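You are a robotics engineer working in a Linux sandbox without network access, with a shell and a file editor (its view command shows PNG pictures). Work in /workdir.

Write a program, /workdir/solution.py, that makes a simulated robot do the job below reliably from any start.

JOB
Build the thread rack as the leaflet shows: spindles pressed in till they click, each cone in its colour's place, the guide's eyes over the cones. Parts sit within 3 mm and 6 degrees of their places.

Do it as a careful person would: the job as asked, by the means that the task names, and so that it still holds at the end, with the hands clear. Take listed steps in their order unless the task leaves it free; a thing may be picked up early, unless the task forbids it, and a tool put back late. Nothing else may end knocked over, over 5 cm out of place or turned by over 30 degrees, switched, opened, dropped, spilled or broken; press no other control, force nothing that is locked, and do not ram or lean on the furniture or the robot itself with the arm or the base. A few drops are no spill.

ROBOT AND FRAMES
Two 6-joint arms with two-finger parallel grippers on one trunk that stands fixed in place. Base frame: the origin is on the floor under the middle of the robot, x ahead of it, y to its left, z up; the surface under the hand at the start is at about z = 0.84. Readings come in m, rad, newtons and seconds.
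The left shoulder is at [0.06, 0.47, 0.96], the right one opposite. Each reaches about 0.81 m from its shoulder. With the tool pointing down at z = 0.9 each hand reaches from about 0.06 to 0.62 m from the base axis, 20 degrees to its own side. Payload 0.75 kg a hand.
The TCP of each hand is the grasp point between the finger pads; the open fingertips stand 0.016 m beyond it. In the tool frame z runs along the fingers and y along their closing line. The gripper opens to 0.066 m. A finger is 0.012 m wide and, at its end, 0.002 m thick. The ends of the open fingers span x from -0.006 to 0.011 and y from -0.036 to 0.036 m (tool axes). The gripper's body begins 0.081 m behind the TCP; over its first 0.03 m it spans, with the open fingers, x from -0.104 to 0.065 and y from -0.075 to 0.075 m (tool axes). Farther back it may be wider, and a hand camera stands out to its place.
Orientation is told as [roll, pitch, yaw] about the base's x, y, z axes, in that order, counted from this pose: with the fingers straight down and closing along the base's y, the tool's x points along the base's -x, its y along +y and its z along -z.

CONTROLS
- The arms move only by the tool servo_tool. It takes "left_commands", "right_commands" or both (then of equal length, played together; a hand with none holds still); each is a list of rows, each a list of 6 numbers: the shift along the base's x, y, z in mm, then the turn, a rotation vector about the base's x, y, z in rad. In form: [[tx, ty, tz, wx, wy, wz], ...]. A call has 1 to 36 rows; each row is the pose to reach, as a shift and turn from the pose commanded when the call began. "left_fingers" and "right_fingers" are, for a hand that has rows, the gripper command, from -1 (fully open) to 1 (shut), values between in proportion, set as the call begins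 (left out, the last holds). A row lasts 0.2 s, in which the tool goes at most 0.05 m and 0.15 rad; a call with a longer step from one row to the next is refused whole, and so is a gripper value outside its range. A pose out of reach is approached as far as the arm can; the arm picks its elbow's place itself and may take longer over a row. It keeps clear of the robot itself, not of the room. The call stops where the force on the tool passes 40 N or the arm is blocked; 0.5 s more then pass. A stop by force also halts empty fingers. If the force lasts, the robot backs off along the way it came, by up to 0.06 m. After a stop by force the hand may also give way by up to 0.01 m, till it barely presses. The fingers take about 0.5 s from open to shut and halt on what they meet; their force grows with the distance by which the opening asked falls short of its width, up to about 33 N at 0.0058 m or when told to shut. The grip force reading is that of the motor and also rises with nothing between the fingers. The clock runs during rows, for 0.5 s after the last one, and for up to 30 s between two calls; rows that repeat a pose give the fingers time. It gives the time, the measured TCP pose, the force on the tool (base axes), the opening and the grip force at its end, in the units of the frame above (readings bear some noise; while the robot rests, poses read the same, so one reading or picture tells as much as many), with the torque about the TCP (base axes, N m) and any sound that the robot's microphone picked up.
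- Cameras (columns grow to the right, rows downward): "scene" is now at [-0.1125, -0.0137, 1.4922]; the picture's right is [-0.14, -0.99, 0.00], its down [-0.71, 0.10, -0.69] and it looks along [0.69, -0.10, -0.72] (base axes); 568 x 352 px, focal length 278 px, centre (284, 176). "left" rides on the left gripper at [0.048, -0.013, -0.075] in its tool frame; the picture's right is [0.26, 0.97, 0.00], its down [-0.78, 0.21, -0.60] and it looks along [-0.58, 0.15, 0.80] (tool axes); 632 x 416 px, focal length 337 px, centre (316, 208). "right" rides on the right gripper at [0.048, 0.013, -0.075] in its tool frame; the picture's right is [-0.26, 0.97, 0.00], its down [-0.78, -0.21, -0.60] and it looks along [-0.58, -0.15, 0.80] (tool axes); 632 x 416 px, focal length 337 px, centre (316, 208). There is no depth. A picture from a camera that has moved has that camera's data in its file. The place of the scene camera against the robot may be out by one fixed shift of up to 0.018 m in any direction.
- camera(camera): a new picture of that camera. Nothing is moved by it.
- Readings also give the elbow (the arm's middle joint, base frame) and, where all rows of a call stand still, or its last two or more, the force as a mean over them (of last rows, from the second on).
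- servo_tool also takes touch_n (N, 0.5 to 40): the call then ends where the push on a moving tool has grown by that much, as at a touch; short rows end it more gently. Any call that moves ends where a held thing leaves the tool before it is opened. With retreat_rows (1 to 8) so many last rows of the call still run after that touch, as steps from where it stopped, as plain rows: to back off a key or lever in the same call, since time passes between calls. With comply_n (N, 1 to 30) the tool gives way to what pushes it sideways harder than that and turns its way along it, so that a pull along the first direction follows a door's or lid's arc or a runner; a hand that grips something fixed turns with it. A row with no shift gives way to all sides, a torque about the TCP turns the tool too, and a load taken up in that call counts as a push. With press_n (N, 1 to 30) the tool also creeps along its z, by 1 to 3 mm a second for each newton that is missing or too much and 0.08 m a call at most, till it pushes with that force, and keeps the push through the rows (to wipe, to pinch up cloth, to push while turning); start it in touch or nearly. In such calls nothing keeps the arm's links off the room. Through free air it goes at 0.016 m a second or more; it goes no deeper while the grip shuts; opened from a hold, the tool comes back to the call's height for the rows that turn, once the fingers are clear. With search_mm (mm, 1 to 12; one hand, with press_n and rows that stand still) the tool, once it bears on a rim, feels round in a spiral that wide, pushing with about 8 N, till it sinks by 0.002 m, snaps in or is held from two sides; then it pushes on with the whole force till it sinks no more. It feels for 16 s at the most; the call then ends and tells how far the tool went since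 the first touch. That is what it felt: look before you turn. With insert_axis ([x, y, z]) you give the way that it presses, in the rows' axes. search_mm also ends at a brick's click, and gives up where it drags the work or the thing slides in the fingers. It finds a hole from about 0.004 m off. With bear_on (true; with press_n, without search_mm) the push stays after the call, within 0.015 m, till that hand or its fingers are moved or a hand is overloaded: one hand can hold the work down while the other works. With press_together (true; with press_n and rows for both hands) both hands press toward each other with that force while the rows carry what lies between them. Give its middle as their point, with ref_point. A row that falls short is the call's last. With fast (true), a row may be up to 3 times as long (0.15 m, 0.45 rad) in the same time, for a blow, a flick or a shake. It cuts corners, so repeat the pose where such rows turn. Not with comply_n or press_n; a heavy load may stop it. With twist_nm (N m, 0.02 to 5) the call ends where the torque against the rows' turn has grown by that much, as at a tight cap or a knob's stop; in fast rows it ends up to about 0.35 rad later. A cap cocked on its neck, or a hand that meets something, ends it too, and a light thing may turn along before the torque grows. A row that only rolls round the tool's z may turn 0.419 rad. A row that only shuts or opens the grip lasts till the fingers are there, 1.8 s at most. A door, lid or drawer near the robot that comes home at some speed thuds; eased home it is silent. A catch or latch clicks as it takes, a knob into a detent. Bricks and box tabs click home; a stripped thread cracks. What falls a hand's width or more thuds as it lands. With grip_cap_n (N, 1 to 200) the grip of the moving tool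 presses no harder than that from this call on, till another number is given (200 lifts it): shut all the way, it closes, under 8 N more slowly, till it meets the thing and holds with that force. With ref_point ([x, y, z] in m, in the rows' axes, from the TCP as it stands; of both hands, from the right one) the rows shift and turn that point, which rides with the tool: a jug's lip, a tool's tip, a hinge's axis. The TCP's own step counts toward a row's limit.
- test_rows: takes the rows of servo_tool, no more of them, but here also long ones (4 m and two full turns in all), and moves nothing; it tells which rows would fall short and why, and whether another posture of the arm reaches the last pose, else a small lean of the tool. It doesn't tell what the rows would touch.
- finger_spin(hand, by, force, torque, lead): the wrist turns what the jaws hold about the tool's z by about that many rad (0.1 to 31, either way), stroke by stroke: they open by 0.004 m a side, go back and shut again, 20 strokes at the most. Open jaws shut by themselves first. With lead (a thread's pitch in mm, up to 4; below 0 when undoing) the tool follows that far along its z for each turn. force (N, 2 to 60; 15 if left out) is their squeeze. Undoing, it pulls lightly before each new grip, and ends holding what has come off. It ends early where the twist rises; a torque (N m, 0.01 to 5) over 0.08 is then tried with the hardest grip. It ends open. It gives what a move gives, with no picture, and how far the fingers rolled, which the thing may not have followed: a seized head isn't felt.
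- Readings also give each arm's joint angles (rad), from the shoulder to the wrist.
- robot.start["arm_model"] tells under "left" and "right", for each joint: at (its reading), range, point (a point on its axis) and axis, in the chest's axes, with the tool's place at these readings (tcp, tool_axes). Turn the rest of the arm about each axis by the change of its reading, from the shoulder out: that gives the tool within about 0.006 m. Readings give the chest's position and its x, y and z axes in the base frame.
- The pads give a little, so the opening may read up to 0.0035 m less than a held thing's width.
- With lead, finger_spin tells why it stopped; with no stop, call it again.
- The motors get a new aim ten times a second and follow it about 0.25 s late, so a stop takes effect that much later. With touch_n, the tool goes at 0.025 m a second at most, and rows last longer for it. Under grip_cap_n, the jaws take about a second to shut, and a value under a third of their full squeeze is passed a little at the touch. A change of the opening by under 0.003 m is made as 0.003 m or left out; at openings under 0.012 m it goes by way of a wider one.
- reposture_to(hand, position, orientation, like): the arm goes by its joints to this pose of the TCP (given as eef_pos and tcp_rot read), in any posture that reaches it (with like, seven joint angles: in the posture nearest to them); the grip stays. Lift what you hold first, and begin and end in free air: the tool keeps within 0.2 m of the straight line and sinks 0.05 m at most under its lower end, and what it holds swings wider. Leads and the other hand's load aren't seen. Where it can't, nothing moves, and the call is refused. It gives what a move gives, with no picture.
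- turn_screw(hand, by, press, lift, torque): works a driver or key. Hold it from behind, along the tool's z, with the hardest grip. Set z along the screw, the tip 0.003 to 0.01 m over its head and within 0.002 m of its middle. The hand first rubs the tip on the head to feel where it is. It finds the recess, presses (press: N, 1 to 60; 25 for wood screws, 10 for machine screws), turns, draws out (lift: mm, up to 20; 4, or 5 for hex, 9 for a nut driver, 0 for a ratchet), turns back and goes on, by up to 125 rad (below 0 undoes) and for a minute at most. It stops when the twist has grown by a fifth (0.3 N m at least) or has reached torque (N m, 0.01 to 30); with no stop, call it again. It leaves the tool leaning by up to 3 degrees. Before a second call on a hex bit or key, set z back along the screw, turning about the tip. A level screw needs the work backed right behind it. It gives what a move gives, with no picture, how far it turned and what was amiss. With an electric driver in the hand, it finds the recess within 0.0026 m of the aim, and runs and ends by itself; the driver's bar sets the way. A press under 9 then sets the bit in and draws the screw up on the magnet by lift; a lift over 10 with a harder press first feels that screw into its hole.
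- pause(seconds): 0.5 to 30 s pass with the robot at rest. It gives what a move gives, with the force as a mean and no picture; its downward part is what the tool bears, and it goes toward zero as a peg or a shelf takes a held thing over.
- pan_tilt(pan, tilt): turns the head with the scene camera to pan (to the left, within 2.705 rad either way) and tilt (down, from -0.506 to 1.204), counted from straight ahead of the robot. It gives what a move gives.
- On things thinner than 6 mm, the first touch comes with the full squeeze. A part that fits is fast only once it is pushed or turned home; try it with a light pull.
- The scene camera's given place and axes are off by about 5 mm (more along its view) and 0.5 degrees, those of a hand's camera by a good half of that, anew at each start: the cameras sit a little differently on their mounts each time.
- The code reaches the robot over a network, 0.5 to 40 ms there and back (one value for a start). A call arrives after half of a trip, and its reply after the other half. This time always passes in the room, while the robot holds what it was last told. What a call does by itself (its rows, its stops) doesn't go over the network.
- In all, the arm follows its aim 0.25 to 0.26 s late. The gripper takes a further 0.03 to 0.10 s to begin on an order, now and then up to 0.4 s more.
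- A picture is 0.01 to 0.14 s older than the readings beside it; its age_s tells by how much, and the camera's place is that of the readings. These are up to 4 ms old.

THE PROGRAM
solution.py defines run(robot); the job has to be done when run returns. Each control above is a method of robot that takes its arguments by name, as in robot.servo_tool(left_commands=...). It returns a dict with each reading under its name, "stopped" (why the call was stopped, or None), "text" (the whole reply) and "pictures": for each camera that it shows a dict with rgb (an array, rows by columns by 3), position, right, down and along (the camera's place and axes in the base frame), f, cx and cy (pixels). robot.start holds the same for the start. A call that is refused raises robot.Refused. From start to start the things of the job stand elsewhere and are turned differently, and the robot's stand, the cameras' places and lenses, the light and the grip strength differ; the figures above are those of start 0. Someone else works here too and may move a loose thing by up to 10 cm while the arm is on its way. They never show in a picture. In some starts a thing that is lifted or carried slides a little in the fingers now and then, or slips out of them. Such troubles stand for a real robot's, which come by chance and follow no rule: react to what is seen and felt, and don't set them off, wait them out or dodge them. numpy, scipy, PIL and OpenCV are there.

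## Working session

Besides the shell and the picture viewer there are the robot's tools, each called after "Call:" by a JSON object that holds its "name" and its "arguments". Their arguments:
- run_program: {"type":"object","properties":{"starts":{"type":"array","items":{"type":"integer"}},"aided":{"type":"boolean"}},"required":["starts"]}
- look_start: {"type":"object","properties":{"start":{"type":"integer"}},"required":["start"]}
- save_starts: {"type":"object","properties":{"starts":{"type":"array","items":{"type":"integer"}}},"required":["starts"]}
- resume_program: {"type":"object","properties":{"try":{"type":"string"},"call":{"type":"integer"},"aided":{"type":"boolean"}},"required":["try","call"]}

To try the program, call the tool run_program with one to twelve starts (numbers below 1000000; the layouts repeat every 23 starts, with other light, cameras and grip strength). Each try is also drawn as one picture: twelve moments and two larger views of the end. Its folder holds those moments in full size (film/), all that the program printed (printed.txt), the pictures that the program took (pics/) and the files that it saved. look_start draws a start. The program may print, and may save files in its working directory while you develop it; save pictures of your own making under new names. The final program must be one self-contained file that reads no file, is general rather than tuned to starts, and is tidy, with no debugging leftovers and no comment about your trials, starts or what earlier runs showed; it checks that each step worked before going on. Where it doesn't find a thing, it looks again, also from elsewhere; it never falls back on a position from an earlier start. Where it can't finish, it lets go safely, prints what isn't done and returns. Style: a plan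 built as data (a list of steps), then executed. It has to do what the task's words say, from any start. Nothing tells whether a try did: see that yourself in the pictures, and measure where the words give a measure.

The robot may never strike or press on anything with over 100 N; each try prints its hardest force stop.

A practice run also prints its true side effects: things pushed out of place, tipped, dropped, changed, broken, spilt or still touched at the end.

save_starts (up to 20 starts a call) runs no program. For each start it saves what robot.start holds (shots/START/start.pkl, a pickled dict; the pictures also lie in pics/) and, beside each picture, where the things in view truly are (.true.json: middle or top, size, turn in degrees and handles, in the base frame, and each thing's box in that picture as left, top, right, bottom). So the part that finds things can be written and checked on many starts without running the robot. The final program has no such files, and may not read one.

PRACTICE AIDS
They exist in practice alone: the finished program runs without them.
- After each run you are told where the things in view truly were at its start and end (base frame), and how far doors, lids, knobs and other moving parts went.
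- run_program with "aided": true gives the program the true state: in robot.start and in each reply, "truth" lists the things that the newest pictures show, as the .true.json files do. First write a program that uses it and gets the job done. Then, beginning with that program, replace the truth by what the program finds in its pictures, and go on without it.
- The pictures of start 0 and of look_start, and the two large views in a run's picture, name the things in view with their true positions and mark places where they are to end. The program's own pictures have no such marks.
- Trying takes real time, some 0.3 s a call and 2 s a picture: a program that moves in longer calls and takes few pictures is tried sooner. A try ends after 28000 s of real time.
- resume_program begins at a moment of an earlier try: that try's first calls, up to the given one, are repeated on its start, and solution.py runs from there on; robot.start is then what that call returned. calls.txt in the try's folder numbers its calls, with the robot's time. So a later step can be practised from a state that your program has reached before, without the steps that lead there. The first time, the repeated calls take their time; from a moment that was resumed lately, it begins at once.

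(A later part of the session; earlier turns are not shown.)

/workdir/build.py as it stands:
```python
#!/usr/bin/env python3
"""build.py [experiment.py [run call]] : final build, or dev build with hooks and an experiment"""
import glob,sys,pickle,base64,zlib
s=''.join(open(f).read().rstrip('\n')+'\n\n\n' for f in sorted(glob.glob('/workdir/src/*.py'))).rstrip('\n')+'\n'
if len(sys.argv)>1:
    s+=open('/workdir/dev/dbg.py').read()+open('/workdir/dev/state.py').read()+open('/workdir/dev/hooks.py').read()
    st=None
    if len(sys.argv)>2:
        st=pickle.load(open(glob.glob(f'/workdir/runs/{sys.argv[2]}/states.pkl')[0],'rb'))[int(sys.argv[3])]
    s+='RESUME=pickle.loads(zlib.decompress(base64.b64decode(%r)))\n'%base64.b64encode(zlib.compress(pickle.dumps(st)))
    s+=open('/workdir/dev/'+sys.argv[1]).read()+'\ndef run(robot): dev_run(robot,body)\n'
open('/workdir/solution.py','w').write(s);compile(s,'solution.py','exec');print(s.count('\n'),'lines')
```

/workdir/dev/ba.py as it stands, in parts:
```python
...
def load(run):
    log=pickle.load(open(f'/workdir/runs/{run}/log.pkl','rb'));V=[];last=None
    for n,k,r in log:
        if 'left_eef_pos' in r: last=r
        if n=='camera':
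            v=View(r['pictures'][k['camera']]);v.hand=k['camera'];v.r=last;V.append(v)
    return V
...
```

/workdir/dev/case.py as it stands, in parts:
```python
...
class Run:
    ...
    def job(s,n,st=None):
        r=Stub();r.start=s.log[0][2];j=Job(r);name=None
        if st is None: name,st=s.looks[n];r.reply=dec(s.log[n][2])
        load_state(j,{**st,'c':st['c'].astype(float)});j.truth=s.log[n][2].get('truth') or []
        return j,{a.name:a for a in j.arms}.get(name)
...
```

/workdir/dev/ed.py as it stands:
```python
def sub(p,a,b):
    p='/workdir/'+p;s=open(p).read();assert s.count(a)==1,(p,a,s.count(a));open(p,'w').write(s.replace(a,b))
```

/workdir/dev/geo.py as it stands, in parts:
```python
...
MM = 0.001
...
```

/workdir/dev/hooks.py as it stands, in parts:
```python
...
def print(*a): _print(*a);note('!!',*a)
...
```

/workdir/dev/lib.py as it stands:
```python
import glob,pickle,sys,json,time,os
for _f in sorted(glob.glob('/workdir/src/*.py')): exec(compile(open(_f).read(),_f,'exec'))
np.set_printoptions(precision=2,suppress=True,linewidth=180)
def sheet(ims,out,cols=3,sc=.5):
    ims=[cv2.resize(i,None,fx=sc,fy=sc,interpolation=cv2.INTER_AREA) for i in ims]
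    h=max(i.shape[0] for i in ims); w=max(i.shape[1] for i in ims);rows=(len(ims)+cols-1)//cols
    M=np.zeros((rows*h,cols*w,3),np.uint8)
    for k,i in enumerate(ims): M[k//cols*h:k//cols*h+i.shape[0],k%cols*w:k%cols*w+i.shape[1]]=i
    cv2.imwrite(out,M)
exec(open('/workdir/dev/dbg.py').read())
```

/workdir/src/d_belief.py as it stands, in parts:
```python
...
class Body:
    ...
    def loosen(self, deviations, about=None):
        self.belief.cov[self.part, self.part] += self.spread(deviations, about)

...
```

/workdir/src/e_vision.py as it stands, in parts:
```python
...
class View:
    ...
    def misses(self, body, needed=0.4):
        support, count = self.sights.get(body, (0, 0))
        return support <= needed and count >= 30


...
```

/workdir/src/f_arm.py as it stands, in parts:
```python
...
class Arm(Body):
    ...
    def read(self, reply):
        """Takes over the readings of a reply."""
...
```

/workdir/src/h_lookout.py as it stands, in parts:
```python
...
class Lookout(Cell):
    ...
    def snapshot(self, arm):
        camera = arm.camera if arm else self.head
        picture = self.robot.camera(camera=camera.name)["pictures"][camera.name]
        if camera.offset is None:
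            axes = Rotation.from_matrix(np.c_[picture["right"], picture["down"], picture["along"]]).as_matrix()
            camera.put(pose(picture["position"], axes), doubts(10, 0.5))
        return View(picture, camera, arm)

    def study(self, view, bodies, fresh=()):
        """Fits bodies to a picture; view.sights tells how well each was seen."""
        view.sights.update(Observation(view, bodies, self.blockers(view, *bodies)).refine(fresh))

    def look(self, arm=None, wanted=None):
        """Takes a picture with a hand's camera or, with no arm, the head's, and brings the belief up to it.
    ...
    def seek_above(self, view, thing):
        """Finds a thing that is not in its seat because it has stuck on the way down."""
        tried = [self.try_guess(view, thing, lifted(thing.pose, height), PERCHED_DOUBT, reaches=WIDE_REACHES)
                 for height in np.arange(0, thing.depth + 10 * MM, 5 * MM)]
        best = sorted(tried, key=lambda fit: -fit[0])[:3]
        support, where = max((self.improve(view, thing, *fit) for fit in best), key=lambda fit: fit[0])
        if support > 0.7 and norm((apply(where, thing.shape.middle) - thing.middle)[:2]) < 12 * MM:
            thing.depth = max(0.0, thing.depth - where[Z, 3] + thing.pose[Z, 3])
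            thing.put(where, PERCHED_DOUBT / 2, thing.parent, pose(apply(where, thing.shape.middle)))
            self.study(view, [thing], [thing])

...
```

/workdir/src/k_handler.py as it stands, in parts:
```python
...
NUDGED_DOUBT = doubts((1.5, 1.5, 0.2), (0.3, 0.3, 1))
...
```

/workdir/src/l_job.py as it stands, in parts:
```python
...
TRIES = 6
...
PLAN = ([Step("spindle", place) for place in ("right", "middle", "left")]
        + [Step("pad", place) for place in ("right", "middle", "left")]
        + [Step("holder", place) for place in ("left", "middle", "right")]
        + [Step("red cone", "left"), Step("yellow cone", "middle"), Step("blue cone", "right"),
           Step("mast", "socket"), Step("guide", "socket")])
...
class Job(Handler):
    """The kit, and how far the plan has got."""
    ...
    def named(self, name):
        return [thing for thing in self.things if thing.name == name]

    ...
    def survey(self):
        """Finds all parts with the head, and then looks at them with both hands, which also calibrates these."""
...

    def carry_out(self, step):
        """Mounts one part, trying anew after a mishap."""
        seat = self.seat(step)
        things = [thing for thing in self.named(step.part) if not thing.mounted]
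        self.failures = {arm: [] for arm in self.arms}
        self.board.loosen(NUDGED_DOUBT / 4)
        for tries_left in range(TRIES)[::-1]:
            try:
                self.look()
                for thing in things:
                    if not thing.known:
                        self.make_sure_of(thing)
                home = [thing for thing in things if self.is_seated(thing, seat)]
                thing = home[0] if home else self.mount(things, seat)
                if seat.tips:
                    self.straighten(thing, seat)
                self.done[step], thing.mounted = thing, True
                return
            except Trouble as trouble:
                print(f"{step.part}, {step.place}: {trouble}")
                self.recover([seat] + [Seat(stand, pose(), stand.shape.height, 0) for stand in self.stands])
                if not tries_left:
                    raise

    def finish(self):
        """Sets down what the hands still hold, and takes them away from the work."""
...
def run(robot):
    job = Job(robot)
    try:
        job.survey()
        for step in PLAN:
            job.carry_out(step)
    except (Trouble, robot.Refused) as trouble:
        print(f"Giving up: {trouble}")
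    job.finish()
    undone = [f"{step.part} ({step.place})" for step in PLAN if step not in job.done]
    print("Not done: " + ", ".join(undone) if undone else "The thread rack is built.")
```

View /workdir/v/a.png

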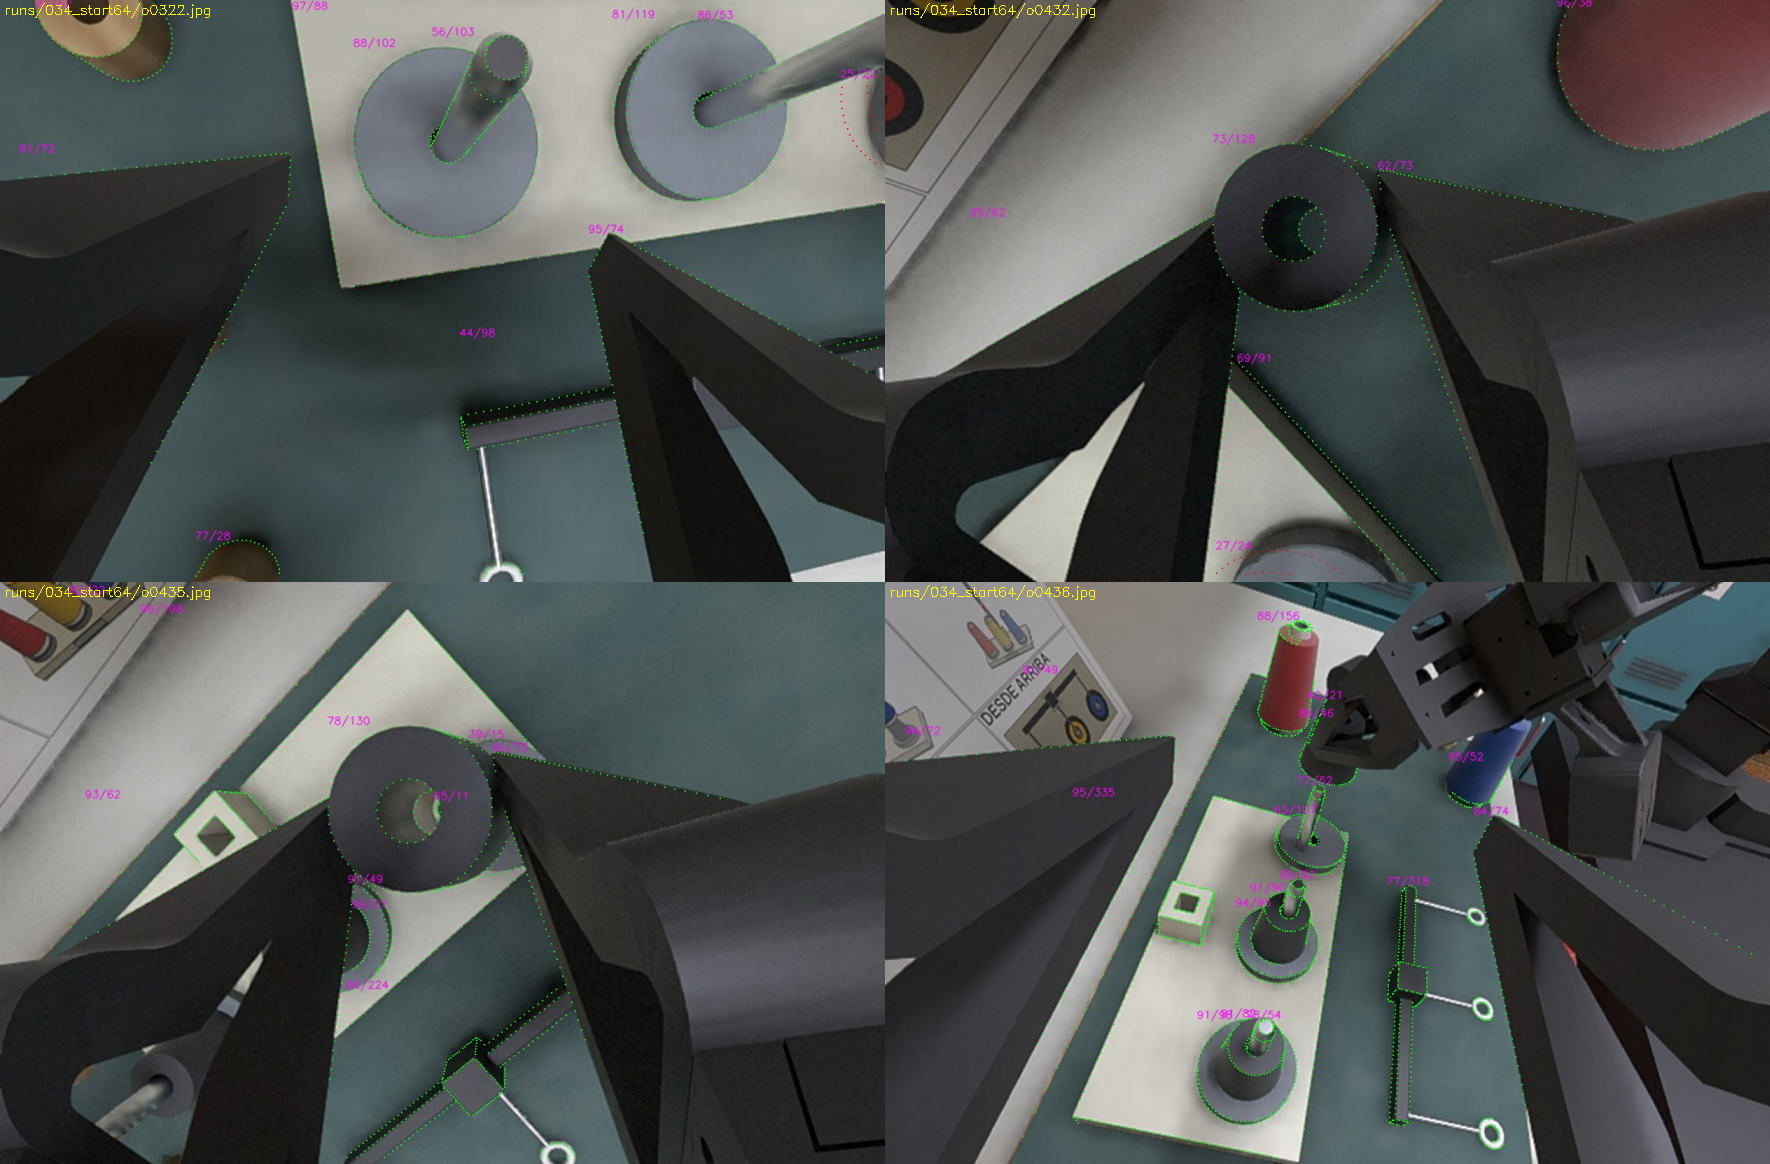

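```bash
cd /workdir; export OMP_NUM_THREADS=1 OPENBLAS_NUM_THREADS=1; cat dev/moved.py | head -30; python3 dev/moved.py 034 036 2>&1 | cut -c1-220 | tail -30
```

```text
import pickle,glob,os,sys,re,numpy as np
for d in sorted(glob.glob('/workdir/runs/03[0-9]*')):
    if not os.path.exists(d+'/log.pkl'): continue
    L=pickle.load(open(d+'/log.pkl','rb'));txt=open(d+'/detail.txt').read();last={}
    gr=[(int(m[1]),m[2],m[3]) for m in re.finditer(r'> grasp #(\d+) \S+ (\w+) (.*?) w',txt)]
    steps=[(int(m[1]),m[2]) for m in re.finditer(r'== call (\d+) t=\d+ (\D+)',txt)]
    seen=[]
    for n,(nm,k,r) in enumerate(L):
        if nm!='camera' or not r.get('truth'): continue
        for x in r['truth']:
            if 'board' in x['name']: continue
            c=np.array(x['centre'])
            if c[2]>.915 or any(a==x['name'] and np.linalg.norm(c-b)<.012 for a,b in seen): continue
            if n>25:
                g=[q for q in gr if q[0]<=n and q[1]=='True'];st=[s for s in steps if s[0]<n]
                held=g and st and g[-1][0]>st[-1][0] and g[-1][2].split()[-1][:3] in x['name']
                if not held and np.linalg.norm(c[:2]-np.array([b for a,b in seen if 'base' in a][0])[:2])>.1 or 'base' in x['name']:
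                    print(d.split('/')[-1],n,x['name'],c.round(3),'after',st[-1][1].strip() if st else '','| next grasp',[q for q in gr if q[0]>=n][:1])
            seen.append((x['name'],c))
031_start56 201 thread rack base [ 0.508 -0.091  0.88 ] after spindle right [ | next grasp [(241, 'True', 'spindle')]
031_start56 228 thread rack base [ 0.497 -0.091  0.873] after spindle right [ | next grasp [(241, 'True', 'spindle')]
034_start64 664 cone pad [ 0.503 -0.192  0.873] after blue cone right [- | next grasp [(690, 'True', 'guide')]
034_start64 699 cone pad [ 0.515 -0.191  0.873] after mast socket [ | next grasp []
034_start70 199 cone holder [ 0.48  -0.228  0.869] after spindle left [ | next grasp [(251, 'True', 'pad')]
034_start77 256 cone pad [0.652 0.42  0.844] after pad right [ | next grasp [(257, 'False', 'pad')]
034_start98 350 thread guide [ 0.404 -0.052  0.862] after pad left [ | next grasp [(357, 'True', 'holder')]
036_start74 412 cone holder [ 0.398 -0.231  0.869] after pad left [ | next grasp [(413, 'False', 'holder')]
036_start88 262 cone pad [0.59  0.233 0.844] after pad right [ | next grasp [(263, 'False', 'pad')]
036_start96 40 cone pad [0.494 0.252 0.855] after surveyed
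# | next grasp [(88, 'True', 'spindle')]
037_start96 77 thread guide [0.432 0.019 0.862] after spindle right [ | next grasp [(83, 'True', 'spindle')]
```

```bash
cd /workdir; export OMP_NUM_THREADS=1 OPENBLAS_NUM_THREADS=1; cat > dev/v16.py <<'E'
exec(open('/workdir/dev/case.py').read())
import sys
for d in sorted(glob.glob('/workdir/runs/%s_*'%sys.argv[1])):
    if not os.path.exists(d+'/looks.pkl'): continue
    R=Run(d.split('/')[-1]);out=[]
    for n in sorted(R.looks):
        if R.looks[n][0] or n<200: continue
        j,arm=R.job(n);v=j.snapshot(None);j.study(v,j.placed)
        out+=['%d:%s%d/%d'%(n,t.name[:3],100*v.sights[t][0],v.sights[t][1]) for t in j.things if t.mounted and t.may_move and v.sights[t][1]>=15 and v.sights[t][0]<0.62]
    print(R.name,' '.join(out),flush=True)
E
cd dev; (python3 v16.py 034 > /tmp/a.txt &  python3 v16.py 036 > /tmp/b.txt; wait); cat /tmp/a.txt /tmp/b.txt
```

```text
034_start60 
034_start61 
034_start64 323:pad37/50 420:pad33/43
034_start66 
034_start69 
034_start70 
034_start71 
034_start73 
034_start77 
034_start81 
034_start91 
034_start98 
036_start119 
036_start72 
036_start74 
036_start76 
036_start78 
036_start80 
036_start82 
036_start86 
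036_start88 
036_start90 
036_start93 
036_start96 
```

```bash
cd /workdir; export OMP_NUM_THREADS=1 OPENBLAS_NUM_THREADS=1; python3 - <<'E'
exec(open('/workdir/dev/ed.py').read())
sub('src/l_job.py','''    def carry_out(self, step):
        """Mounts one part, trying anew after a mishap."""
        seat = self.seat(step)
        things = [thing for thing in self.named(step.part) if not thing.mounted]
        self.failures = {arm: [] for arm in self.arms}
        self.board.loosen(NUDGED_DOUBT / 4)
        for tries_left in range(TRIES)[::-1]:
            try:
                self.look()
                for thing in things:
''','''    def next_step(self):
        """The first step that is not done, or whose part has left its seat since; None at the end of the plan."""
        self.board.loosen(NUDGED_DOUBT / 4)
        view = self.look()
        for step, thing in list(self.done.items()):
            if thing.may_move and view.misses(thing, 0.5):
                print(f"{step.part}, {step.place}: no longer seen in its place")
                thing.mounted, thing.missing, thing.lost_at = False, True, thing.middle
                del self.done[step]
        return next((step for step in PLAN if step not in self.done), None)

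    def carry_out(self, step):
        """Mounts one part, trying anew after a mishap."""
        seat = self.seat(step)
        things = [thing for thing in self.named(step.part) if not thing.mounted]
        self.failures = {arm: [] for arm in self.arms}
        for tries_left in range(TRIES)[::-1]:
            try:
                for thing in things:
''')
sub('src/l_job.py','''                if not tries_left:
                    raise
''','''                if not tries_left:
                    raise
                self.look()
''')
sub('src/l_job.py','''        for step in PLAN:
            job.carry_out(step)
''','''        for step in itertools.islice(iter(job.next_step, None), len(PLAN) + TRIES):
            job.carry_out(step)
''')
sub('src/h_lookout.py','''thing.middle)[:2]) < 12 * MM:
            thing.depth''','''thing.middle)[:2]) < 20 * MM:
            thing.depth''')
sub('src/h_lookout.py','''"""Finds a thing that is not in its seat because it has stuck on the way down."""''','''"""Finds a thing that is not in its seat because it is stuck above it, or askew."""''')
E
grep -n "== call" runs/034_start64/detail.txt | sed -n 6,9p; cat > dev/x11.py <<'E'
def body(robot):
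    job=Job(robot);job.survey()
    for step in itertools.islice(iter(job.next_step,None),2): job.carry_out(step)
    job.finish()
E
./build.py x11.py 034_start64 322
```

```text
237:== call 271 t=748 pad middle [ 0.5  0.2 -0. ]
288:== call 322 t=855 pad left [ 0.5  0.4 -0.2]
334:== call 374 t=993 holder left [ 0.4 -0.5 -0.2]
379:== call 419 t=1103 holder middle [ 0.6 -0.3 -0. ]
2587 lines
```

Call:
{"name": "resume_program", "arguments": {"try": "034_start64", "call": 322, "aided": true}}

```text
start 64: the program ran to its end; ended at 1139 s after 109 calls; force stops 0; side effects: none; picture: runs/038_start64/film.png
truly, at the start (base frame, m): cone pad middle [0.327, 0.207, 0.855], turned -98.0 degrees; cone holder middle [0.319, -0.236, 0.869], turned -2.0 degrees; cone pad middle [0.409, 0.267, 0.855], turned -28.0 degrees; cone holder middle [0.42, -0.27, 0.869], turned -104.0 degrees; cone pad middle [0.594, 0.167, 0.855], turned 69.0 degrees; cone holder middle [0.58, -0.273, 0.869], turned -168.0 degrees; cone of thread middle [0.555, -0.37, 0.904], turned -90.0 degrees; cone of thread middle [0.379, -0.428, 0.904], turned -123.0 degrees; cone of thread middle [0.342, -0.344, 0.904], turned -88.0 degrees; square mast middle [0.51, 0.235, 0.951], turned -90.0 degrees; thread guide middle [0.374, -0.09, 0.862], turned -90.0 degrees; spindle middle [0.365, 0.09, 0.896], turned -90.0 degrees; spindle middle [0.46, 0.09, 0.896], turned -90.0 degrees; spindle middle [0.555, 0.09, 0.896], turned -90.0 degrees; thread kit board middle [0.46, -0.09, 0.86], turned -90.0 degrees; thread rack base middle [0.525, -0.09, 0.873], turned -90.0 degrees
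truly, at the end (base frame, m): cone pad middle [0.483, -0.229, 0.876], turned -13.0 degrees; cone holder middle [0.319, -0.236, 0.869], turned -2.0 degrees; cone pad middle [0.485, -0.129, 0.873], turned 28.0 degrees; cone holder middle [0.42, -0.27, 0.869], turned -104.0 degrees; cone pad middle [0.492, -0.045, 0.873], turned 4.0 degrees; cone holder middle [0.58, -0.273, 0.869], turned -168.0 degrees; cone of thread middle [0.555, -0.37, 0.904], turned -90.0 degrees; cone of thread middle [0.379, -0.428, 0.904], turned -123.0 degrees; cone of thread middle [0.342, -0.344, 0.904], turned -88.0 degrees; square mast middle [0.51, 0.235, 0.951], turned -90.0 degrees; thread guide middle [0.374, -0.09, 0.862], turned -90.0 degrees; spindle middle [0.479, -0.215, 0.899], turned 37.0 degrees; spindle middle [0.485, -0.13, 0.899], turned -155.0 degrees; spindle middle [0.491, -0.045, 0.899], turned -117.0 degrees; thread rack base middle [0.507, -0.132, 0.873], turned -94.0 degrees; thread kit board middle [0.46, -0.09, 0.86], turned -90.0 degrees
pad, right: no longer seen in its place
pad, right: the pad is fast
pad, right: the right arm was stopped: stopped in row 4 (right hand): the held thing left the tool; the commanded pose is now the measured one
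pad, right: the right arm was stopped: stopped in row 3 (right hand): the held thing left the tool; the commanded pose is now the measured one
pad, right: the right arm was stopped: stopped in row 3 (right hand): the held thing left the tool; the commanded pose is now the measured one
pad, right: the pad is fast
pad, right: the right arm was stopped: stopped in row 1 (right hand): the held thing left the tool; the commanded pose is now the measured one
                                                      ~~~~~~~~~~~~~^^^^^^
  File "solution.py", line 2573, in carry_out
    _carry_out(self,step);mark(self,'%s %s %s'%(step.part,step.place,gap(self.seat(step).pose,self.done[step].pose)[:3]*1000))
    ~~~~~~~~~~^^^^^^^^^^^
  File "solution.py", line 2414, in carry_out
    thing = home[0] if home else self.mount(things, seat)
                                 ~~~~~~~~~~^^^^^^^^^^^^^^
  File "solution.py", line 2237, in mount
    arm, turned_seat = self.fetch(things, seat)
                       ~~~~~~~~~~^^^^^^^^^^^^^^
  File "solution.py", line 2150, in fetch
    self.pick(thing, leg)
    ~~~~~~~~~^^^^^^^^^^^^
  File "solution.py", line 2056, in pick
    arm.glide(gripped, 5 * MM)
    ~~~~~~~~~^^^^^^^^^^^^^^^^^
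  File "solution.py", line 1048, in glide
    lag = self.step(target) @ unit(way)
          ~~~~~~~~~^^^^^^^^
  File "solution.py", line 2539, in step
    m=_step(self,goal);note('      step %s z %.1f miss'%(self.name[0],goal[2,3]*1000),m*1000,'F',self.force,'w %.1f'%(self.width*1000));return m
  File "solution.py", line 1037, in step
    self.send([links(self.shoulder, q + self.lead(q, way))[0]])
    ~~~~~~~~~^^^^^^^^^^^^^^^^^^^^^^^^^^^^^^^^^^^^^^^^^^^^^^^^^^
  File "solution.py", line 998, in send
    raise Trouble(f"the {self.name} arm was stopped: {reply['stopped']}")
<run_path>.Trouble: the right arm was stopped: stopped in row 1 (right hand): the held thing left the tool; the commanded pose is now the measured one

calls 110 pics 20 t 1138.7 real 906
```

```bash
cd /workdir; sed -E 's/ (boa|red|yel|blu|hol|gui|fin|spi|mas)[0-9]+\/[0-9]+(\[[^]]*\])?//g' runs/038_start64/detail.txt | cut -c1-190 | head -48; python3 - <<'E'
import pickle
L=pickle.load(open('/workdir/runs/038_start64/log.pkl','rb'))
last=None
for i,(n,k,r) in enumerate(L[:60]):
    t=[(x['name'][-4:],x['centre'],x['tilt']) for x in r.get('truth') or [] if ('pad' in x['name'] and x['centre'][1]<-0.14) or 'base' in x['name']]
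    if t!=last and t: print(i,t)
    last=t
E
```

```text
#1 look head 3.0s bas91/111[2 2 0] pad91/48[2 3 0] pad42/50[11 12 -2] pad95/18[2 3 0] 
!! pad, right: no longer seen in its place
#5 look head 2.5s bas88/164 pad91/48[2 2 0] pad93/54[5 2 -2] pad90/47[1 3 1] 
  > search #5 51.2s 
#7 look right 2.1s bas87/167[2 2 0] pad90/103[2 2 0] pad84/127[3 2 -2] 
  > plan_legs #7 0.9s pad R0/5(1.2)
#10 look right 2.2s bas83/282[2 2 0] pad68/132[3 2 -1] 
#12 look right 1.2s bas79/270[2 2 0] pad63/132[3 2 -1] 
      step r z 899.7 miss [-0.2 -0.3 -0.4] F [-0.2  0.2  2.4] w 66.0
      step r z 894.8 miss [0.4 0.3 0.6] F [1.9 0.1 3.3] w 66.0
      step r z 890.0 miss [-0.2  0.1  0.1] F [1.1 1.2 3.2] w 66.0
      step r z 885.1 miss [-0.2 -0.   0.1] F [0.9 0.9 2.3] w 66.0
  > grasp #17 36.5s True pad w 54.1 F 24
      step r z 890.1 miss [3.7 0.1 4.4] F [  1.2  -0.1 -11.1] w 54.1
      step r z 885.1 miss [ 2.2 -0.  -2. ] F [-5.6 -1.8  4.6] w 54.1
!! pad, right: the pad is fast
  > recover #23 2.0s 
#24 look head 2.1s bas81/145[3 4 0] pad87/46[3 5 0] pad81/51[6 3 -2] pad86/48[1 5 1] 
  > plan_legs #24 0.8s pad R35/5(1.3)
#27 look right 10.8s bas87/87[3 3 0] pad75/128[3 3 -1] 
#29 look right 8.0s bas99/58[3 3 0] pad77/104[3 3 -1] LOST: guide
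      step r z 894.6 miss [-0.7 -0.6 -0.7] F [-5.1 -2.5  0.9] w 65.5
      step r z 890.5 miss [-1.7  0.1 -1.3] F [-4.3 -1.4  1. ] w 65.5
      step r z 886.5 miss [-1.7  1.4 -0.1] F [-6.5 -4.   1. ] w 65.5
      step r z 882.5 miss [-1.1  0.7 -0.6] F [-6.3 -3.   0.7] w 65.5
   #34 servo_tool {'right_fingers': 1.0} stopped in row 4 (right hand): the held thing left the tool; the commanded pose is now the measured one
!! pad, right: the right arm was stopped: stopped in row 4 (right hand): the held thing left the tool; the commanded pose is now the measured one
  > recover #38 17.4s 
#39 look head 8.1s bas90/173[3 3 0] pad93/52[4 2 0] pad90/49[5 2 -2] pad93/47[3 3 1] LOST: guide
  > plan_legs #39 0.8s pad R0/5(1.2)
#42 look right 12.9s bas88/304[3 3 0] pad68/129[3 2 -2] LOST: guide
#44 look right 14.5s bas86/269[3 3 0] pad63/132[3 2 -1] LOST: guide
      step r z 899.5 miss [-0.1 -1.  -0.8] F [2.  2.  2.9] w 66.0
      step r z 894.7 miss [-0.8  0.6  0.6] F [1.4 0.7 2.4] w 66.0
      step r z 889.9 miss [ 0.   0.9 -0.7] F [1.3 0.6 1.9] w 66.0
      step r z 885.1 miss [-0.3  0.4  0.1] F [2.5 0.6 1.9] w 66.0
  > grasp #49 97.7s True pad w 55.1 F 22
      step r z 890.1 miss [1.6 3.7 3.9] F [  1.2   0.8 -11.1] w 54.1
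      step r z 895.1 miss [1.3 2.1 3.6] F [ 1.7 -0.4 -8.1] w 54.1
   #52 servo_tool {} stopped in row 3 (right hand): the held thing left the tool; the commanded pose is now the measured one
!! pad, right: the right arm was stopped: stopped in row 3 (right hand): the held thing left the tool; the commanded pose is now the measured one
  > recover #55 22.8s 
#56 look head 8.7s bas87/173[3 2 0] pad93/46[4 2 0] pad80/44[6 2 -3] pad92/49[3 3 1] LOST: guide
  > plan_legs #56 0.9s pad R25/5(1.4)
#59 look right 10.4s bas93/73[3 2 0] pad75/103[3 3 -2] LOST: guide
#61 look right 9.0s bas92/59[3 2 0] pad63/103[3 3 -2] LOST: guide
      step r z 896.3 miss [-0.5  0.8  0.1] F [-4.3 -2.1  1.7] w 66.0
      step r z 891.9 miss [-1.1 -0.5 -1.2] F [-3.4 -1.6  1.3] w 66.0
0 [(' pad', [0.494, -0.184, 0.875], 0), ('base', [0.525, -0.09, 0.873], 0)]
2 [(' pad', [0.495, -0.185, 0.875], 3), ('base', [0.525, -0.09, 0.873], 0)]
3 [(' pad', [0.495, -0.185, 0.875], 3)]
6 [(' pad', [0.495, -0.185, 0.875], 3), ('base', [0.525, -0.09, 0.873], 0)]
17 [(' pad', [0.494, -0.185, 0.875], 3), ('base', [0.525, -0.091, 0.873], 0)]
18 [(' pad', [0.492, -0.186, 0.875], 2), ('base', [0.524, -0.092, 0.873], 0)]
19 [(' pad', [0.492, -0.186, 0.875], 1), ('base', [0.524, -0.092, 0.873], 0)]
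34 [(' pad', [0.481, -0.207, 0.875], 2), ('base', [0.512, -0.112, 0.873], 0)]
49 [(' pad', [0.482, -0.209, 0.875], 2), ('base', [0.511, -0.112, 0.873], 0)]
50 [(' pad', [0.481, -0.21, 0.875], 0), ('base', [0.509, -0.113, 0.873], 0)]
51 [(' pad', [0.479, -0.209, 0.876], 1), ('base', [0.509, -0.112, 0.873], 0)]
52 [(' pad', [0.48, -0.212, 0.876], 1), ('base', [0.509, -0.115, 0.873], 0)]
54 [(' pad', [0.48, -0.212, 0.876], 0), ('base', [0.509, -0.115, 0.873], 0)]
57 [(' pad', [0.48, -0.213, 0.875], 0), ('base', [0.509, -0.115, 0.873], 0)]
```

```bash
cd /workdir; ./build.py; mkdir -p bak/src039; cp src/*.py bak/src039/; cp solution.py bak/solution039.py; awk 'length>120' solution.py | wc -l
```

```text
2447 lines
0
```

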